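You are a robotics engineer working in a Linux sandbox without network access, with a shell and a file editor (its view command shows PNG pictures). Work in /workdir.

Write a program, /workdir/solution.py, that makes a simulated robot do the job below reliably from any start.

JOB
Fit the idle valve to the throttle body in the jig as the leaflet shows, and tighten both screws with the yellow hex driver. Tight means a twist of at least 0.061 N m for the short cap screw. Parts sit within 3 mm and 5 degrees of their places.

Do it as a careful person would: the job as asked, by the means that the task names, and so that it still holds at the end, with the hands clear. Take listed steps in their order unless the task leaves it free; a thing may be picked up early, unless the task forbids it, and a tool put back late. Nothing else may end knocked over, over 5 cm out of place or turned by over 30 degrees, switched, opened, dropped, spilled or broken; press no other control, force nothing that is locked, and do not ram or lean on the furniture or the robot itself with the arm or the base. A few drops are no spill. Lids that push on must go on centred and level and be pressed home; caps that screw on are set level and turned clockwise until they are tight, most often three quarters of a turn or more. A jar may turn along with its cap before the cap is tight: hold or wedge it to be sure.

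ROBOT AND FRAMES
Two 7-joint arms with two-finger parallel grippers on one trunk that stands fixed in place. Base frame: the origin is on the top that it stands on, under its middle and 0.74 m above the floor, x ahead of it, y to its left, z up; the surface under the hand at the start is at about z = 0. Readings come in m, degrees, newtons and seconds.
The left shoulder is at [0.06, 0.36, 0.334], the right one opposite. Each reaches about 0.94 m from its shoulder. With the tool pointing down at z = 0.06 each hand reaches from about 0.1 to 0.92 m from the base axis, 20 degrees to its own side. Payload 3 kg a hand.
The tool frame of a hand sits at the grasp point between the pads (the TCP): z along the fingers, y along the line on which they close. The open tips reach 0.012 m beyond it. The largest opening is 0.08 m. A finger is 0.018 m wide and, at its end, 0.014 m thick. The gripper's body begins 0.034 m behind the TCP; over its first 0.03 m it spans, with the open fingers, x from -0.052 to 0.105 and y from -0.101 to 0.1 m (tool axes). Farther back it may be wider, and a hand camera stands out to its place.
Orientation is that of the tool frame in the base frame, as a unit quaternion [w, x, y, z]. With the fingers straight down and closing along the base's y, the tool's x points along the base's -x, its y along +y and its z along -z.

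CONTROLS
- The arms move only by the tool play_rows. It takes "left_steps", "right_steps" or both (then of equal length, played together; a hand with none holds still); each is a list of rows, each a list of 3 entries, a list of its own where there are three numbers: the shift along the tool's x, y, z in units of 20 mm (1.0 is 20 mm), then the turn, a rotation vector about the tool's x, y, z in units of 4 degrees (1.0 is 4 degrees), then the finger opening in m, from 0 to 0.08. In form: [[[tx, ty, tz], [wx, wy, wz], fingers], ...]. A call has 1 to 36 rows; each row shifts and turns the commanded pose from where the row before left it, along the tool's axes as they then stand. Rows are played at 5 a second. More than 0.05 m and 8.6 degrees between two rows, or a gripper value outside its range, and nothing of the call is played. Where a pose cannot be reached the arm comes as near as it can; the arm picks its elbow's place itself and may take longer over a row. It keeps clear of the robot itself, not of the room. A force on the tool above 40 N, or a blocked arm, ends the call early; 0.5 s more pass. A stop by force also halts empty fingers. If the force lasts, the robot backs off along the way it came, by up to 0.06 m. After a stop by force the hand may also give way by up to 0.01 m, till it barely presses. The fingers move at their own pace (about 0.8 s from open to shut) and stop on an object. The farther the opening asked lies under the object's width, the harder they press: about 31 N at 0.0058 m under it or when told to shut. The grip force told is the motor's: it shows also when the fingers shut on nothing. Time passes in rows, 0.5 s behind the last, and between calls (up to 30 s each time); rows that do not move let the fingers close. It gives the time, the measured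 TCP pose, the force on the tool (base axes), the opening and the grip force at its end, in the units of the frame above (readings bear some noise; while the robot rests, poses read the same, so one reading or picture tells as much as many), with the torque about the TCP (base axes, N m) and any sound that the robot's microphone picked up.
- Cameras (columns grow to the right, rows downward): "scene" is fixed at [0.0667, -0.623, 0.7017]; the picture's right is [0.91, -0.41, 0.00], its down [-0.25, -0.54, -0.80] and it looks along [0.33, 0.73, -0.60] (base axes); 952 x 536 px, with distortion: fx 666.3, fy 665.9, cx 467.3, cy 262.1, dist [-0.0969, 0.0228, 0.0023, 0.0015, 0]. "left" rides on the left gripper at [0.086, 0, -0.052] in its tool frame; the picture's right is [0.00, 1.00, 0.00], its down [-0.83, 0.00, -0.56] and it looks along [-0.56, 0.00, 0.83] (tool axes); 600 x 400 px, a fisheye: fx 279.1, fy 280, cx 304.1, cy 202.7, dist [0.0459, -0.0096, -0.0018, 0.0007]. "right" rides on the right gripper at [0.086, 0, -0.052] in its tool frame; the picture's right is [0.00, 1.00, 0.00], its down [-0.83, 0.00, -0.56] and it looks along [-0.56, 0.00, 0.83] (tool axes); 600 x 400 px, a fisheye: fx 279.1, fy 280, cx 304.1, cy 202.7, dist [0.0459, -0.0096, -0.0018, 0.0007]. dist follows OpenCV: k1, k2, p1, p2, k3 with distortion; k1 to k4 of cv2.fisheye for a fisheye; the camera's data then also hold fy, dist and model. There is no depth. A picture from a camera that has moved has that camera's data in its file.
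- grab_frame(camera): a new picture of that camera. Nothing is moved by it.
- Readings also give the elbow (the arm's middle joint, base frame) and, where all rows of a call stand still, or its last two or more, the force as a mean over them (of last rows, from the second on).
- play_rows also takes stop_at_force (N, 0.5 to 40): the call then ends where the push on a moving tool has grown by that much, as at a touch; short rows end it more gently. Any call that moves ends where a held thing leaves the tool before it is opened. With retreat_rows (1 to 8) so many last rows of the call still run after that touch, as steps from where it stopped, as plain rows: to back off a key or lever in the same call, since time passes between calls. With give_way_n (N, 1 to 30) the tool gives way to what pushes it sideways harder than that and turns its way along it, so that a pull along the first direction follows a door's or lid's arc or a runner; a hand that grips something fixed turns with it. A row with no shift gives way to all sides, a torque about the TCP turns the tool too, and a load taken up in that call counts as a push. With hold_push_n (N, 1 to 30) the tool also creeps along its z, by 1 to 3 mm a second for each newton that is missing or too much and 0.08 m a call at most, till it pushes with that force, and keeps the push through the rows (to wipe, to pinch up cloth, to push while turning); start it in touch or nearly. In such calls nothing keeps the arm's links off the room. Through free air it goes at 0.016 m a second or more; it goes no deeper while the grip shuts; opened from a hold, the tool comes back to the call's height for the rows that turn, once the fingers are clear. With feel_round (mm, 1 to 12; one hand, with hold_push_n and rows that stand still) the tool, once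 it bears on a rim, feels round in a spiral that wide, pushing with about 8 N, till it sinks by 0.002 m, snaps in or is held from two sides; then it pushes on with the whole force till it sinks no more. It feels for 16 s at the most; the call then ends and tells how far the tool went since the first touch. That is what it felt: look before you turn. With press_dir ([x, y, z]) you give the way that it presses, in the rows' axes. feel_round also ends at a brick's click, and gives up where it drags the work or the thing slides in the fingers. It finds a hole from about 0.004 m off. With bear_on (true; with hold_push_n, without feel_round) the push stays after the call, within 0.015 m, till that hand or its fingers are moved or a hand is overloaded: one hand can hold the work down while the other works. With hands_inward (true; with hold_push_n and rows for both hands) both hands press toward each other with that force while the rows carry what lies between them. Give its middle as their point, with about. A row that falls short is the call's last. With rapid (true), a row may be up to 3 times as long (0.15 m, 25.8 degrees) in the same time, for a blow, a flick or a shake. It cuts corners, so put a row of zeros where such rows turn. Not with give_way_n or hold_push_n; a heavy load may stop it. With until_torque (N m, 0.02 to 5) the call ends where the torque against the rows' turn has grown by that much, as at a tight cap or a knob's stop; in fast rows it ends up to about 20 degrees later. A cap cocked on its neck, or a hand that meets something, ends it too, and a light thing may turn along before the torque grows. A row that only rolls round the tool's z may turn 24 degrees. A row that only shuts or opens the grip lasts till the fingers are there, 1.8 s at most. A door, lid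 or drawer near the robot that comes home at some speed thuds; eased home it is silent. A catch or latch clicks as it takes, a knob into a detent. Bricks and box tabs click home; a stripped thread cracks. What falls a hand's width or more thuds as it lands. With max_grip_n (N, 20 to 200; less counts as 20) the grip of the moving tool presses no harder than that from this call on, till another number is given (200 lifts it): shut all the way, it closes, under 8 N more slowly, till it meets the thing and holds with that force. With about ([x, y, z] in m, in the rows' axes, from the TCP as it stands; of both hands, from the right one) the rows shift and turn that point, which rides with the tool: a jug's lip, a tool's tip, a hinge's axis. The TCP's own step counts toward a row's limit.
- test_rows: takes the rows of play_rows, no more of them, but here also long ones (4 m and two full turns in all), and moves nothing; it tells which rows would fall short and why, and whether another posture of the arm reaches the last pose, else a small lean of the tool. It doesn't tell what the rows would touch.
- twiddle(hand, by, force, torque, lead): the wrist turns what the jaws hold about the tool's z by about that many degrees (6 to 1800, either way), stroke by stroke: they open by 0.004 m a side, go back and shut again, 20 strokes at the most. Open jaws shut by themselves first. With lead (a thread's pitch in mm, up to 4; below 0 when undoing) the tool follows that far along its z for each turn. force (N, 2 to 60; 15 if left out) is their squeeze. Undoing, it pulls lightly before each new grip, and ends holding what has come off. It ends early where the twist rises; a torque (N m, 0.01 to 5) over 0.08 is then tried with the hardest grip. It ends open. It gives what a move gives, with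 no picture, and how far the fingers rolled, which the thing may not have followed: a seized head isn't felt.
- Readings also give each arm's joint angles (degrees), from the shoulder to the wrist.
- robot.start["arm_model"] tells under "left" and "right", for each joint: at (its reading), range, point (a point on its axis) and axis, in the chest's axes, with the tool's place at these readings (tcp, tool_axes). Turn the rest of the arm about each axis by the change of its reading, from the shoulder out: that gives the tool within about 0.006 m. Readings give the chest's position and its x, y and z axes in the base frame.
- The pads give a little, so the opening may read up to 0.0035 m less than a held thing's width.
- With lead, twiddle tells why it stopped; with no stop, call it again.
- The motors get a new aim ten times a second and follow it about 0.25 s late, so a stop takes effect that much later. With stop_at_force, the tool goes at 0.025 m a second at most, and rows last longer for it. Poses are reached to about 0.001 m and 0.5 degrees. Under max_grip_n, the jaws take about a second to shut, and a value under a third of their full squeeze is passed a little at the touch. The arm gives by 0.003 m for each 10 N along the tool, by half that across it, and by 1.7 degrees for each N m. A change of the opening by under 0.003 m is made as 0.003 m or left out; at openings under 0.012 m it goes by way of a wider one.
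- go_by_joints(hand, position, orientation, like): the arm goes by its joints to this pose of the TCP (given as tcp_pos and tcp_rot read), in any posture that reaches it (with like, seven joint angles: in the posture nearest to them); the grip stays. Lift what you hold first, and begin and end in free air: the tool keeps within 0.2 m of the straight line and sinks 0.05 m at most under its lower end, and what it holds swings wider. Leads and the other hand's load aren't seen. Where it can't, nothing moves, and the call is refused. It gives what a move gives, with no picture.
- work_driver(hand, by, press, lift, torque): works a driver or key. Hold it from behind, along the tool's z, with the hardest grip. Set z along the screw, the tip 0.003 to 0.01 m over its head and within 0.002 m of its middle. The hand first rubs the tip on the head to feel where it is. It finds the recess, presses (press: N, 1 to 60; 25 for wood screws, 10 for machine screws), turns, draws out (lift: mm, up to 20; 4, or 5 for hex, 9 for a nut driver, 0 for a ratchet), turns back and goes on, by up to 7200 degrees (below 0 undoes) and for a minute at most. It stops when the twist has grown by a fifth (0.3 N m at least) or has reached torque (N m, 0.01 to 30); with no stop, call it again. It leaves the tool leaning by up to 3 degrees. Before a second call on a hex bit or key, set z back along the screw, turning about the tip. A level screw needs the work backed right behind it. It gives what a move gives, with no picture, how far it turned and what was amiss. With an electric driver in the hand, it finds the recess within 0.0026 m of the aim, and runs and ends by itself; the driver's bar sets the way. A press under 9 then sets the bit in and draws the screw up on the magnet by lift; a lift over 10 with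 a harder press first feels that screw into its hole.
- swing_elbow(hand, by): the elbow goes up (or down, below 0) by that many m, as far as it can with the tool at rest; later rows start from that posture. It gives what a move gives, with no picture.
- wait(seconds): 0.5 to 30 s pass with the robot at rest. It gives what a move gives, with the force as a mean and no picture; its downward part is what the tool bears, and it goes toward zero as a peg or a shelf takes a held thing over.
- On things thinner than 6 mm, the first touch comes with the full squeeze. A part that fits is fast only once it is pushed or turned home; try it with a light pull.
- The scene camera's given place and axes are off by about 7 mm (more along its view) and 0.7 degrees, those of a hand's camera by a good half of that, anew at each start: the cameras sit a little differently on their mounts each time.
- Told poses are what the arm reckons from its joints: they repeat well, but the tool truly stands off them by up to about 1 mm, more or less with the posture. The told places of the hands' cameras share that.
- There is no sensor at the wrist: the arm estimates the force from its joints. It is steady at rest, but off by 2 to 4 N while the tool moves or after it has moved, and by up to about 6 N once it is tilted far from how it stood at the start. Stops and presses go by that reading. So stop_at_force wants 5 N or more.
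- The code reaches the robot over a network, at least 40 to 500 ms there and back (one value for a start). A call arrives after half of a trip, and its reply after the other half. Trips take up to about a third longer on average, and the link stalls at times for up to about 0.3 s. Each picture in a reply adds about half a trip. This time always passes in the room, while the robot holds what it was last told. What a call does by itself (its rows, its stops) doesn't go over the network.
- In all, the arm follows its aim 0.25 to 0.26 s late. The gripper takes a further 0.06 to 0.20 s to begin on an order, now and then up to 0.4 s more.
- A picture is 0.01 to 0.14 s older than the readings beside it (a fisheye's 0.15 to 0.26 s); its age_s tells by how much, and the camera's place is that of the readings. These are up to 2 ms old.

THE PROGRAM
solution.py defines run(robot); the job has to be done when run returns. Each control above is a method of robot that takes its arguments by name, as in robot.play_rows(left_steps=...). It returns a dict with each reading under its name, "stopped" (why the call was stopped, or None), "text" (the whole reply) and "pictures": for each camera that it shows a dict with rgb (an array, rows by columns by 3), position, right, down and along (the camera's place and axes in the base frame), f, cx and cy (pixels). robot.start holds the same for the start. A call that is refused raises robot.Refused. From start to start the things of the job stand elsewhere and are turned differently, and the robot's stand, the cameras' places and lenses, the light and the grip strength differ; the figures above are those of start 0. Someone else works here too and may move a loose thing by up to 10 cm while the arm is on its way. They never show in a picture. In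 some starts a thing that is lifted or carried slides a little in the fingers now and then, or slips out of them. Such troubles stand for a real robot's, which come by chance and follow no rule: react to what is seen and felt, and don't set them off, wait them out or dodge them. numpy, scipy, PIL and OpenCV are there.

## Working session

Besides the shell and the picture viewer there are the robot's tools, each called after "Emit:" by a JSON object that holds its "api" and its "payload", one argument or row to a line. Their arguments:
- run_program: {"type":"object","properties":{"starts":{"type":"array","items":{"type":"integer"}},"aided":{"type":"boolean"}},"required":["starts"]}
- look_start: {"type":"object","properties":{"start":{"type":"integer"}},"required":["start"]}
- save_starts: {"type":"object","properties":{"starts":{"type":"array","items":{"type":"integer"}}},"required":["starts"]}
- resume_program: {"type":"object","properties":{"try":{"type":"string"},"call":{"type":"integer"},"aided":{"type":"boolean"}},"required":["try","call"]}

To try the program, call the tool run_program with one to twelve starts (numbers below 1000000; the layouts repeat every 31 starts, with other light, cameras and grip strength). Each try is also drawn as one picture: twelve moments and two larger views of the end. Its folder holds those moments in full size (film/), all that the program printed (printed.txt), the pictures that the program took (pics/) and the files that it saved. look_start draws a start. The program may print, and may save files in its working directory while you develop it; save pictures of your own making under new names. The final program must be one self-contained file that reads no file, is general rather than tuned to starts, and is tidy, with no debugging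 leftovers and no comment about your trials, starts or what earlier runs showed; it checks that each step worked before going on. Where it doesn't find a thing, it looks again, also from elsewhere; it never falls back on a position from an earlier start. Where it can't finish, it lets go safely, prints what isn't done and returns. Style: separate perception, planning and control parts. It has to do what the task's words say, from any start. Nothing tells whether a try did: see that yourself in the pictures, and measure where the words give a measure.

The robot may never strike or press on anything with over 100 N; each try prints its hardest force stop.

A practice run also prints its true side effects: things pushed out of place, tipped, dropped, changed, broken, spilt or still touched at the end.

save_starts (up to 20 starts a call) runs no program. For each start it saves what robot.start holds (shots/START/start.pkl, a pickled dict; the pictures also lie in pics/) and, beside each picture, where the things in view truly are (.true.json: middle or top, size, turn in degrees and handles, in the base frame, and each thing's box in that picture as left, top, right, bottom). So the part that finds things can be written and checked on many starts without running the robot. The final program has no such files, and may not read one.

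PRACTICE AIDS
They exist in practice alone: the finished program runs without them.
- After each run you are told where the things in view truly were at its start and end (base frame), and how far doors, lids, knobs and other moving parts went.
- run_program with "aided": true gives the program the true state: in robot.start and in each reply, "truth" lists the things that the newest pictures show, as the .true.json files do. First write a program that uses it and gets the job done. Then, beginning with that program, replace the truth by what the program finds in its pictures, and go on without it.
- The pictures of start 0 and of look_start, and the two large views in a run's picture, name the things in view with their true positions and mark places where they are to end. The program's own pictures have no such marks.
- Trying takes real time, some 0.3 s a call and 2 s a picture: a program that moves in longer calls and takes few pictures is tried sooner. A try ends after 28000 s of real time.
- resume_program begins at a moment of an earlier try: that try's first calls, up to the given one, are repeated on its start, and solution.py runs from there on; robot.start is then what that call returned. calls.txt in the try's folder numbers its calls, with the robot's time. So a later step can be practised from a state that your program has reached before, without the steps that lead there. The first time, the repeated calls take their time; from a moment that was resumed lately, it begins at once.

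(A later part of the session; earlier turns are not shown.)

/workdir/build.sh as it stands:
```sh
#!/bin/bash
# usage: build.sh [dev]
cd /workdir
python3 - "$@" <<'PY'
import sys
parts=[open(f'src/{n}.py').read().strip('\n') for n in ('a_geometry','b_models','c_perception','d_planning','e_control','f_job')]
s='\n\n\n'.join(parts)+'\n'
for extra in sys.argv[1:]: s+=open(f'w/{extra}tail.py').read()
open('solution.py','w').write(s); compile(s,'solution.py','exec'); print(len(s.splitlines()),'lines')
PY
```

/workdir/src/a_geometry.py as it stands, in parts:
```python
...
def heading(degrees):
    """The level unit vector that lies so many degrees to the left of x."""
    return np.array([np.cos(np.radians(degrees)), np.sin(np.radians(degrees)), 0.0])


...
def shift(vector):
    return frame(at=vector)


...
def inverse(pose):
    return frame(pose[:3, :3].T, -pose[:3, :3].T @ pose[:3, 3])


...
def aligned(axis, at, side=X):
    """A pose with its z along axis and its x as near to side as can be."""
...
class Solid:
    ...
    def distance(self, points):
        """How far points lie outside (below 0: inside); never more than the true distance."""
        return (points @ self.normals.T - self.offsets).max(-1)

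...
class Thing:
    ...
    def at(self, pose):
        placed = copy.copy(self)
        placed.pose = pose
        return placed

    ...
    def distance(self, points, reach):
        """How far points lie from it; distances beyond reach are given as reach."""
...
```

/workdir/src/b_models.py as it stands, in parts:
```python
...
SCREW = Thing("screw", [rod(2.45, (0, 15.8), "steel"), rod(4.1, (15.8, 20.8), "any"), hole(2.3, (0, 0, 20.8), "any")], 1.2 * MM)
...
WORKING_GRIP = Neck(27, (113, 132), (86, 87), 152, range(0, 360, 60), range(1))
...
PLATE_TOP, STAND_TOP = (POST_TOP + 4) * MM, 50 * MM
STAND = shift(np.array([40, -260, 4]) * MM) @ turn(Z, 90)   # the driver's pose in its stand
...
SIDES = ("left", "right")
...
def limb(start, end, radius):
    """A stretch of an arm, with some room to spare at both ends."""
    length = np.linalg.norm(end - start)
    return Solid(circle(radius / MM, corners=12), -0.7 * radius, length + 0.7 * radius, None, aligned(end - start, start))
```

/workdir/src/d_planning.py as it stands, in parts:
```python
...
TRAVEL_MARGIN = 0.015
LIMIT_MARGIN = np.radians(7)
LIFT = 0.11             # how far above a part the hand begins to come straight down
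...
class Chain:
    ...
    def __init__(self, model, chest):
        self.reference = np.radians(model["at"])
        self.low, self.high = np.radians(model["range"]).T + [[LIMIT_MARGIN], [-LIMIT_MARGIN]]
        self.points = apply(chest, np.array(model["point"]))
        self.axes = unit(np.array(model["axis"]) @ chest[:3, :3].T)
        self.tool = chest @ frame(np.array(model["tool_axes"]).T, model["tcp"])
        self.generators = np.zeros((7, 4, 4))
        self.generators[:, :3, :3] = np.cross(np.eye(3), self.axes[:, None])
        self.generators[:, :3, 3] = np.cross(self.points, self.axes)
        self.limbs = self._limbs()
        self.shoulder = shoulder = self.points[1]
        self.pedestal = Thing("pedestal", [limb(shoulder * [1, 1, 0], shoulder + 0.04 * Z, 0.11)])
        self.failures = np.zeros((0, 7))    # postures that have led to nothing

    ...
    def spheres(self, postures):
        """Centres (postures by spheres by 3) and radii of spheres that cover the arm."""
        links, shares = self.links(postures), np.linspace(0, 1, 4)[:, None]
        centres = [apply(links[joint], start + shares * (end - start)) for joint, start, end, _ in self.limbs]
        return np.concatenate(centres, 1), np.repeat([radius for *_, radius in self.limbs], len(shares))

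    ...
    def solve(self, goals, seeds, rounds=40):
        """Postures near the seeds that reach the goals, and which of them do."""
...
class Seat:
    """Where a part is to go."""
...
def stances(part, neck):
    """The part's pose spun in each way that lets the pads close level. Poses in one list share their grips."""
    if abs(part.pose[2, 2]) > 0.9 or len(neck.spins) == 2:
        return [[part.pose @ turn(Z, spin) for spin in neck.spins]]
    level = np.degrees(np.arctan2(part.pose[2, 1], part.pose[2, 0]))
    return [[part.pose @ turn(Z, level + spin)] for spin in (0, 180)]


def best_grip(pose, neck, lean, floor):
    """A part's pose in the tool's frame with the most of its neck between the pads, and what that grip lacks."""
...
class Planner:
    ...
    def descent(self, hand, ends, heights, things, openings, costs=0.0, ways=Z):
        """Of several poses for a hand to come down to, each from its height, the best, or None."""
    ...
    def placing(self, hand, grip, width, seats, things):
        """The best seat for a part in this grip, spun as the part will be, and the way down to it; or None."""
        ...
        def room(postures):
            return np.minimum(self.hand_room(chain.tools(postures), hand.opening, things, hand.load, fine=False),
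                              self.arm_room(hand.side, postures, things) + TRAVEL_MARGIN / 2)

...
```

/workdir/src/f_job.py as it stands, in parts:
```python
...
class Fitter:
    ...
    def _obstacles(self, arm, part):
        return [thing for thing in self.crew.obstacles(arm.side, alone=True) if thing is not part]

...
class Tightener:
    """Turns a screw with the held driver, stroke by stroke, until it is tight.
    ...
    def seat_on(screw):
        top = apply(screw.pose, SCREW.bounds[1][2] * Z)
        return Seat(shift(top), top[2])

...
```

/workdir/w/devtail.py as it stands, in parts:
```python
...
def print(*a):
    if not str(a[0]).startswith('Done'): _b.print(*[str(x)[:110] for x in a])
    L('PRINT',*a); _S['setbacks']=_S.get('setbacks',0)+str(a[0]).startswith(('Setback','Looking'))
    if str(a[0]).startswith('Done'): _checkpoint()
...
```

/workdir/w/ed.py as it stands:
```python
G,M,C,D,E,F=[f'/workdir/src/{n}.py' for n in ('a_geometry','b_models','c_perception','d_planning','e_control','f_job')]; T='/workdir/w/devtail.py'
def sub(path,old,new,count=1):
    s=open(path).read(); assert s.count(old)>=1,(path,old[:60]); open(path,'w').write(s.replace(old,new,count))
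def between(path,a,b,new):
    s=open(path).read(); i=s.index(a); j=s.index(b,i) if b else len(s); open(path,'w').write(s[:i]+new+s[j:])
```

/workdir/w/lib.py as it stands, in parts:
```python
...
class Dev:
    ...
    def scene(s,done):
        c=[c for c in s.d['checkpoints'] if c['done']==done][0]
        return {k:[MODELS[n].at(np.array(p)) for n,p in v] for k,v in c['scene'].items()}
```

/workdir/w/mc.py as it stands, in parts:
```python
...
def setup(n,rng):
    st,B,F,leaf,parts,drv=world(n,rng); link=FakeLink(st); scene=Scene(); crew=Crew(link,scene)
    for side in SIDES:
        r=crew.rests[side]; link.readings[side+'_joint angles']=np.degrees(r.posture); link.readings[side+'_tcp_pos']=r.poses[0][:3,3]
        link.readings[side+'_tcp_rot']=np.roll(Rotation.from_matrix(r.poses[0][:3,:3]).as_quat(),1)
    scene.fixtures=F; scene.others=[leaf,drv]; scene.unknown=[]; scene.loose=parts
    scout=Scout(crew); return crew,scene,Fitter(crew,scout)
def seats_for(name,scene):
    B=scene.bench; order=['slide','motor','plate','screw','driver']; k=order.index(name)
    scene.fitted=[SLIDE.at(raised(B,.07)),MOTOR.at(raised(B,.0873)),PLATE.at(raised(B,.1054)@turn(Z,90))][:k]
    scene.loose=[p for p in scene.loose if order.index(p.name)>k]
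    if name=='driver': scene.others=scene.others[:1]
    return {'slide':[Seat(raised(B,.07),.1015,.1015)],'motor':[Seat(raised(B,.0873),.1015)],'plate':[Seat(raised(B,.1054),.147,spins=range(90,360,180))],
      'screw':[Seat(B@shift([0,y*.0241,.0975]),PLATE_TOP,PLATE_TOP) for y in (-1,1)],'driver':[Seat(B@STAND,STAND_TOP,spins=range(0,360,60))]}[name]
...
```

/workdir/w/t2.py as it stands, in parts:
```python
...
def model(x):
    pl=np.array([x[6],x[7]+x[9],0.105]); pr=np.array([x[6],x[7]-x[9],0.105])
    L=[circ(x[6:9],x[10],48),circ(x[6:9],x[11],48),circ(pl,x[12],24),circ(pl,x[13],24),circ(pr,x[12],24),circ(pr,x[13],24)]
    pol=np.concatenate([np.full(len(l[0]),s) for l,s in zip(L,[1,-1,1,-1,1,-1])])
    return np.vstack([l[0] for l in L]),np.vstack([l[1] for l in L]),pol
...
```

```bash
cd /workdir/w; cat o1.txt o2.txt; pgrep -f t46.py
```

```text
9 r1 r2 | sl l3.6 r1 | mo l2.1 r2 | pl l4.2 r2 | sc* l4.3 r2 | sc* l4.9 r3 | drv l4.9 r3 | drv l4.9 r2 69s
5 r1 r1 | sl r4.0 r1 | mo* r3.3 r1 | pl r5.6 r1 | sc* l3.5 r1 | sc l6.7 r2 | drv l3.6 r2 | drv l3.6 r2 66s
0 r1 r1 | sl l3.1 r1 | mo l2.0 r1 | pl r3.0 r1 | sc r7.4 r1 | sc l6.8 r2 | drv l3.1 r3 | drv l3.1 r3 23s
1 r1 r1 | sl l3.4 r1 | mo r2.5 r1 | pl r2.9 r1 | sc r7.8 r2 | drv l2.8 r2 | drv l2.9 r2 46s
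2 r1 r2 | sl l2.6 r1 | mo l3.0 r1 | pl l2.9 r1 | sc* r4.5 r2 | sc* l4.1 r2 | drv r7.0 r1 | drv r5.1 r1 76s
3 r1 r3 | sl l2.4 r1 | mo l2.0 r1 | pl l3.0 r1 | sc* l2.3 r1 | sc l9.0 r2 | drv r10.6 r1 | drv r9.1 r1 41s
4 r1 r2 | sl l3.5 r1 | mo l2.3 r1 | pl l3.0 r1 | sc* l3.3 r2 | sc l6.9 r1 | drv r10.6 r1 | drv r9.1 r1 93s
6 r1 r2 | sl l2.9 r2 | mo l2.6 r1 | pl l3.0 r1 | sc* r4.7 r1 | sc* l4.6 r2 | drv NONE | drv r9.8 r1 64s
7 r1 r1 | sl r2.5 r1 | mo r2.3 r1 | pl* r3.9 r2 | sc* l4.8 r1 | sc l9.3 r3 | drv l2.7 r1 | drv l3.6 r1 46s
8 r1 r1 | sl l2.4 r1 | pl r2.8 r1 | sc* l6.7 r1 | sc* l3.8 r2 | drv l2.6 r1 | drv l2.7 r1 31s
10 r1 r1 | sl l2.7 r1 | mo l2.5 r1 | pl l3.1 r1 | sc l9.3 r2 | sc* r4.7 r1 | drv r7.0 r1 | drv r5.8 r1 78s
11 r2 r1 | sl r2.4 r1 | mo l6.5 r1 | pl r2.8 r1 | sc r6.9 r1 | sc l9.5 r1 | drv l2.6 r1 | drv l2.7 r1 30s
12 r1 r3 | sl l2.9 r1 | mo r2.2 r1 | pl l2.9 r1 | sc r10.3 r2 | sc l8.1 r2 | drv r7.0 r1 | drv r5.8 r1 54s
13 r1 r1 | sl r3.0 r1 | mo r2.2 r1 | pl r2.9 r1 | sc l7.7 r1 | sc r8.0 r2 | drv l2.8 r2 | drv l2.9 r2 24s
14 r1 r1 | sl r2.4 r1 | mo r2.0 r1 | pl r2.8 r1 | sc l8.5 r2 | sc r8.1 r2 | drv l2.6 r1 | drv l2.7 r1 15s
15 r1 r2 | sl l2.5 r1 | mo l2.1 r1 | pl r2.8 r1 | sc l7.7 r2 | sc* r3.2 r1 | drv r5.8 r1 | drv r5.2 r1 28s
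16 r1 r1 | sl r3.0 r1 | mo l2.2 r1 | pl l2.8 r1 | sc l6.4 r1 | sc l6.7 r2 | drv r6.1 r1 | drv r5.6 r1 38s
17 r1 r1 | sl r3.0 r1 | mo l3.1 r1 | pl r2.9 r1 | scNONE  | sc* l3.1 r1 | drv l2.8 r2 | drv l2.9 r2 80s
18 r1 r1 | sl r2.4 r1 | mo r2.2 r1 | pl r2.8 r1 | sc* l4.1 r1 | sc l6.5 r1 | drv l2.6 r1 | drv l2.7 r1 55s
19 r2 r1 | sl r2.3 r1 | mo r2.6 r1 | pl r2.8 r1 | sc r9.0 r1 | sc* r3.3 r1 | drv l2.6 r1 | drv l2.7 r1 69s
20 r1 r1 | sl l2.6 r1 | mo l2.1 r1 | pl r2.7 r1 | sc r6.8 r1 | sc l10.2 r2 | drv l3.2 r2 | drv l3.2 r2 19s
21 r1 r1 | sl r4.3 r1 | mo r2.2 r1 | pl r2.8 r1 | sc l7.1 r2 | sc l7.4 r1 | drv l2.6 r1 | drv l2.7 r1 29s
22 r1 r1 | sl l2.1 r1 | mo r2.2 r1 | pl r2.7 r1 | sc r6.1 r1 | sc* l2.9 r2 | drv l3.2 r2 | drv l3.2 r2 46s
23 r1 r1 | sl l2.9 r1 | mo l2.0 r1 | pl l2.8 r1 | sc r6.6 r2 | sc l6.5 r1 | drv r6.1 r1 | drv r5.6 r1 43s
24 r1 r1 | sl l2.7 r1 | mo l2.6 r1 | pl l3.5 r1 | sc* l14.5 r2 | drv NONE | drv NONE 69s
25 r1 r1 | sl* l3.6 r1 | mo r2.5 r1 | pl r2.8 r1 | sc* l4.0 r1 | sc* r8.0 r1 | drv l3.2 r2 | drv l3.2 r2 74s
26 r1 r1 | sl r4.9 r1 | mo r3.5 r1 | pl r2.7 r1 | sc r5.7 r1 | sc* l4.6 r1 | drv l3.2 r2 | drv l3.2 r2 39s
27 r1 r1 | sl r2.6 r1 | mo r2.0 r1 | pl r2.7 r1 | sc r7.1 r2 | sc r6.2 r1 | drv l3.2 r2 | drv l3.2 r2 42s
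28 r1 r1 | sl r5.2 r1 | mo l2.0 r1 | pl r2.8 r1 | sc r6.4 r1 | sc* l3.5 r2 | drv r5.8 r1 | drv r5.2 r1 68s
29 r1 r1 | sl l2.6 r1 | mo l2.3 r1 | pl l3.0 r1 | sc l7.6 r1 | sc l6.1 r1 | drv r7.0 r1 | drv r5.8 r1 48s
30 r1 r3 | sl r2.8 r1 | mo* r5.2 r1 | pl l2.8 r1 | sc l6.6 r2 | sc* l3.7 r2 | drv r6.2 r1 | drv r5.6 r1 58s
```

```bash
cd /workdir; cd w && cat > t47.py <<'EOF'
from lib import *
D=Dev('036_start40'); P=D.P; rng=np.random.default_rng(0)
lo,hi=np.radians(D.d['start']['arm_model']['right']['range']).T
out={}
for name,side,xy,zs in (('24 drv','right',(.35,-.385),(.128,.19,.24)),('24 drv','left',(.35,-.385),(.128,.19,.21)),('6 drv','right',(.35,-.485),(.128,.19,.24)),('6 s1','right',(.31,-.249),(.235,.26,.29)),('6 s2','right',(.31,-.201),(.235,.26,.29)),('3 drv','right',(.35,-.435),(.128,.19,.24)),('3 s1','right',(.31,-.199),(.235,.29))):
    ch=P.chains[side]
    for m4 in (7,4,2):
      ch.low,ch.high=lo+np.radians(4),hi-np.radians([4,4,4,m4,4,4,4]); line=f'{name} {side[0]} m{m4}'
      if side=='left' and m4<7: continue
      for z in zs:
        g=aligned(-Z,(*xy,z),heading(120)); seeds=rng.uniform(ch.low,ch.high,(200,7)); q,good=ch.solve(np.tile(g,(len(seeds),1,1)),seeds,rounds=70)
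        c,r=ch.spheres(q); room=(np.linalg.norm(c[:,16:,:2]-ch.shoulder[:2],axis=2)-r[16:]).min(1)
        k=np.where(good&(q[:,5]>.3),np.abs(q[:,2])+np.abs(q[:,1])*.3,99).argmin()
        line+=f' | z{z} '+(str(np.degrees(q[k,:6]).round().astype(int))+f' rad {room[k]*1000:.0f}' if good[k] and q[k,5]>.3 else '-')
      print(line,flush=True)
EOF
python3 t47.py
```

```text
24 drv r m7 | z0.128 - | z0.19 [-67 -82  74 167  73  86] rad 123 | z0.24 [ 43 -60 -52 167 -47  69] rad 93
24 drv r m4 | z0.128 [ 52 -42 -76 170 -67  45] rad 119 | z0.19 [-54 -54  61 170  55  59] rad 101 | z0.24 [ 17 -44 -25 170 -22  54] rad 7
24 drv r m2 | z0.128 [-52 -29  63 172  52  33] rad 89 | z0.19 [ 28 -40 -42 172 -37  46] rad 49 | z0.24 [ -2 -41  -3 171  -3  51] rad -31
24 drv l m7 | z0.128 [69 66 -1 44  1 70] rad 443 | z0.19 [71 63 -6 40  5 77] rad 437 | z0.21 [69 63  1 37 -1 80] rad 435
6 drv r m7 | z0.128 [ 37 -33 -76 167 -58  38] rad 123 | z0.19 [-71 -42  57 167  46  50] rad 92 | z0.24 [-22 -35  -1 167  -1  48] rad -2
6 drv r m4 | z0.128 [-62 -17  47 170  31  25] rad 86 | z0.19 [-26 -27   4 170   3  37] rad 27 | z0.24 [-22 -35  -1 167  -1  48] rad -2
6 drv r m2 | z0.128 [-22 -13  -2 171  -1  22] rad 73 | z0.19 [-22 -27  -1 170  -1  37] rad 27 | z0.24 [-23 -35  -1 167   0  48] rad -2
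6 s1 r m7 | z0.235 [-38 -89  64 167  65  95] rad 105 | z0.26 [-27 -72  52 167  50  80] rad 98 | z0.29 [ 49 -55 -25 167 -22  67] rad 9
6 s1 r m4 | z0.235 [-21 -63  51 170  48  70] rad 83 | z0.26 [ 52 -55 -32 170 -29  63] rad 26 | z0.29 [ 18 -51   6 168   5  63] rad -59
6 s1 r m2 | z0.235 [ 54 -53 -36 172 -33  59] rad 35 | z0.26 [ 25 -49  -1 171  -1  57] rad -63 | z0.29 [ 22 -51   2 168   1  63] rad -71
6 s2 r m7 | z0.235 [-13 -56  51 167  45  65] rad 87 | z0.26 [ 57 -46 -27 167 -23  58] rad 15 | z0.29 [ 31 -45   1 165   1  60] rad -46
6 s2 r m4 | z0.235 [ 23 -40  11 170   9  50] rad -16 | z0.26 [ 35 -43  -3 168  -3  55] rad -34 | z0.29 [ 34 -45  -1 165  -1  60] rad -46
6 s2 r m2 | z0.235 [ 29 -39   4 170   3  49] rad -22 | z0.26 [ 35 -42  -3 168  -2  55] rad -34 | z0.29 [ 32 -45   0 165   0  60] rad -46
3 drv r m7 | z0.128 [-79 -63  85 167  79  65] rad 131 | z0.19 [-72 -64  69 167  64  69] rad 128 | z0.24 [ 24 -50 -44 167 -38  60] rad 63
3 drv r m4 | z0.128 [ 38 -31 -69 170 -55  35] rad 103 | z0.19 [-56 -42  51 170  44  49] rad 74 | z0.24 [-16 -39   2 169   1  50] rad -21
3 drv r m2 | z0.128 [ 28 -23 -55 172 -42  29] rad 83 | z0.19 [-35 -33  26 172  22  40] rad 25 | z0.24 [-13 -39  -2 169  -1  50] rad -21
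3 s1 r m7 | z0.235 [-11 -54  49 167  43  63] rad 81 | z0.29 [ 32 -45   1 165   1  60] rad -44
3 s1 r m4 | z0.235 [ 29 -39   4 170   3  49] rad -21 | z0.29 [ 29 -45   4 165   3  60] rad -43
3 s1 r m2 | z0.235 [ 36 -39  -3 170  -3  49] rad -21 | z0.29 [ 34 -45  -2 165  -1  60] rad -44
```

```bash
cd /workdir && python3 - <<'EOF'
exec(open('w/ed.py').read())
sub(D,'LIMIT_MARGIN = np.radians(7)','LIMIT_MARGINS = np.radians([7, 7, 7, 3, 7, 7, 7])')
sub(D,'''np.radians(model["range"]).T + [[LIMIT_MARGIN], [-LIMIT_MARGIN]]''','''np.radians(model["range"]).T + [LIMIT_MARGINS, -LIMIT_MARGINS]''')
EOF
cd w && cat > t48.py <<'EOF'
from mc import *
for n in map(int,sys.argv[1:]):
    rng=np.random.default_rng(n); crew,scene,fit=setup(n,rng); P=crew.planner; drv=scene.others[1]
    scene.loose=[]; seats_for('screw',scene); B=scene.bench
    for side in SIDES:
        arm=crew.arms[side]; things=fit._obstacles(arm,drv); grip,_=best_grip(drv.pose,WORKING_GRIP,0,.05); line=f'{n} {side[0]}'
        ends=np.array(stances(drv,WORKING_GRIP)[0])@inverse(grip)
        for lift in (.11,.07):
            c=P.descent(arm.hand,ends,lift,things+[drv],.039); line+=f' pick{lift} '+(f'{c.cost:.1f} {np.degrees(c.posture[:4]).round().astype(int)}' if c else '-')
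        for y in (-1,1):
            r=P.placing(arm.hand,grip,.027,[Tightener.seat_on(SCREW.at(B@shift([0,y*.0241,.0975])))],things); line+=' | screw '+(f'{r[1].cost:.1f} {np.degrees(r[1].posture[:4]).round().astype(int)}' if r else '-')
        r=P.placing(arm.hand,grip,.027,[Seat(B@STAND,STAND_TOP,spins=range(0,360,60))],things); line+=' | stand '+(f'{r[1].cost:.1f}' if r else '-')
        print(line,flush=True)
EOF
python3 t48.py 24 6 3 9 2 15 5
```

```text
24 l pick0.11 - pick0.07 3.0 [63 63 15 39] | screw 0.7 [ 59   6   5 118] | screw 0.7 [ 61  -1   1 127] | stand -
24 r pick0.11 6.1 [ 54 -75 -61 165] pick0.07 5.6 [ 50 -65 -66 168] | screw 3.3 [-12 -56  49 158] | screw 1.7 [ 46 -31   0 156] | stand 5.2
6 l pick0.11 - pick0.07 - | screw 0.8 [55 22 14 96] | screw 0.7 [ 56  14  11 107] | stand -
6 r pick0.11 4.5 [ 37 -66 -62 162] pick0.07 4.4 [ 31 -52 -63 165] | screw - | screw 4.8 [ 86 -68 -50 161] | stand 3.6
3 l pick0.11 - pick0.07 - | screw 0.7 [ 56  13  10 108] | screw 0.7 [ 59   6   5 118] | stand -
3 r pick0.11 5.0 [ 41 -66 -59 165] pick0.07 5.1 [ 43 -65 -67 167] | screw 4.7 [ 87 -67 -50 161] | screw 3.3 [-12 -56  49 158] | stand 4.1
9 l pick0.11 4.0 [55 58 36 50] pick0.07 3.9 [56 58 32 53] | screw 0.7 [ 66   2   2 122] | screw 0.7 [ 62  -5   4 131] | stand 3.0
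9 r pick0.11 - pick0.07 - | screw 6.0 [-12 -74  52 161] | screw 3.0 [  7 -51  44 158] | stand -
2 l pick0.11 - pick0.07 - | screw 0.8 [53 26 14 90] | screw 0.7 [ 52  18  11 102] | stand -
2 r pick0.11 2.7 [-19 -25  -1 159] pick0.07 2.7 [-19 -19  -1 162] | screw 3.8 [ 74 -60 -50 158] | screw 1.9 [ 28 -35   0 159] | stand 1.7
15 l pick0.11 - pick0.07 - | screw 0.6 [ 52  10   7 113] | screw 0.6 [ 54   3   2 121] | stand -
15 r pick0.11 4.0 [ 48 -47 -55 160] pick0.07 4.2 [ 50 -41 -61 162] | screw 1.4 [ 18 -31  17 154] | screw 0.8 [ 39 -24   2 150] | stand 3.1
5 l pick0.11 2.7 [46 45 37 74] pick0.07 2.6 [46 47 36 76] | screw 0.7 [ 62  -5   4 131] | screw 0.8 [ 54 -13  10 139] | stand 1.7
5 r pick0.11 - pick0.07 - | screw 3.0 [  7 -51  44 158] | screw 1.5 [ 34 -31  23 154] | stand -
```

```bash
cd /workdir/w && cat > t49.py <<'EOF'
from mc import *
rng=np.random.default_rng(0); crew,scene,fit=setup(6,rng); P=crew.planner; ch=P.chains['right']
for z in (.235,.26,.29):
    g=aligned(-Z,(.31,-.249,z),heading(120)); seeds=rng.uniform(ch.low,ch.high,(300,7)); q,good=ch.solve(np.tile(g,(len(seeds),1,1)),seeds,rounds=70)
    q=q[good&(q[:,5]>.3)&(q[:,1]<0)]; q=q[np.argsort(q[:,2])]
    c,r=ch.spheres(q); d=ch.pedestal.distance(c[:,16:].reshape(-1,3),.2).reshape(len(q),-1)-r[16:]
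    for k in np.linspace(0,len(q)-1,7).astype(int): j=d[k].argmin(); print(z,np.degrees(q[k,:6]).round().astype(int),round(d[k,j]*1000),'sphere',16+j,((c[k,16+j]-ch.shoulder)*1000).round(),r[16+j])
EOF
python3 t49.py
```

```text
0.235 [-15 -58  46 171  42  65] -38 sphere 18 [ 55. 138. 159.] 0.08
0.235 [-18 -61  49 170  45  68] -30 sphere 18 [ 54. 147. 154.] 0.08
0.235 [-22 -64  52 170  49  71] -22 sphere 17 [ 17. 166. 160.] 0.08
0.235 [-26 -70  56 169  53  76] -8 sphere 19 [ 92. 160. 127.] 0.08
0.235 [-32 -78  60 168  59  84] -8 sphere 20 [142.  78. 108.] 0.06
0.235 [-37 -86  63 167  63  92] -7 sphere 20 [141.  85. 108.] 0.06
0.235 [-40 -92  65 167  66  98] -4 sphere 20 [140.  90. 108.] 0.06
0.26 [ 58 -57 -37 169 -34  66] -32 sphere 19 [148. -14. 165.] 0.08
0.26 [ 46 -52 -25 170 -23  61] -25 sphere 19 [132.   6. 172.] 0.08
0.26 [  0 -53  26 170  24  61] -26 sphere 19 [ 92.  96. 171.] 0.08
0.26 [-19 -64  46 168  42  72] -28 sphere 18 [ 51. 147. 169.] 0.08
0.26 [-29 -74  53 167  51  82] -8 sphere 20 [145.  72. 133.] 0.06
0.26 [-35 -81  57 166  56  89] -9 sphere 20 [142.  81. 133.] 0.06
0.26 [-41 -92  60 165  61  99] -4 sphere 20 [139.  90. 133.] 0.06
0.29 [ 61 -61 -36 166 -33  73] -10 sphere 19 [149. -18. 187.] 0.08
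0.29 [ 42 -53 -19 167 -17  65] -1 sphere 19 [123.  12. 196.] 0.08
0.29 [ 14 -52  11 168   9  64] 1 sphere 19 [ 96.  66. 198.] 0.08
0.29 [ -9 -59  33 166  30  71] -8 sphere 19 [ 87. 115. 189.] 0.08
0.29 [-23 -68  44 165  41  80] -20 sphere 19 [ 87. 147. 177.] 0.08
0.29 [-34 -80  51 163  50  90] -8 sphere 20 [143.  78. 163.] 0.06
0.29 [-43 -90  55 162  56 101] -4 sphere 20 [139.  91. 163.] 0.06
```

```bash
cd /workdir && python3 - <<'EOF'
exec(open('w/ed.py').read())
sub(D,'limb(shoulder * [1, 1, 0], shoulder + 0.04 * Z, 0.11)','limb(shoulder * [1, 1, 0], shoulder - 0.015 * Z, 0.11)')
EOF
cd w; python3 t48.py 24 6 3 2 | grep " r "; cd ..; ./build.sh dev
```

```text
24 r pick0.11 5.0 [ 37 -55 -48 168] pick0.07 5.4 [ 45 -57 -61 169] | screw 1.3 [ 38 -38   2 161] | screw 1.0 [ 46 -31   0 156] | stand 4.2
6 r pick0.11 3.5 [  7 -40 -34 166] pick0.07 3.9 [ 10 -35 -40 168] | screw - | screw 1.7 [ 32 -45   0 165] | stand 2.6
3 r pick0.11 4.6 [ 28 -52 -48 167] pick0.07 5.0 [ 36 -53 -60 168] | screw 1.7 [ 32 -45   1 165] | screw 1.3 [ 38 -38   2 161] | stand 3.8
2 r pick0.11 1.9 [-19 -25  -1 159] pick0.07 2.1 [-19 -19  -1 162] | screw 1.3 [ 22 -40  -2 162] | screw 1.1 [ 28 -35   0 159] | stand 1.0
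2444 lines
```

```bash
cd /workdir && ls && wc -l src/*
```

```text
build.sh
pics
runs
shots
solution.py
src
start0
w
   305 src/a_geometry.py
   123 src/b_models.py
   447 src/c_perception.py
   525 src/d_planning.py
   249 src/e_control.py
   673 src/f_job.py
  2322 total
```

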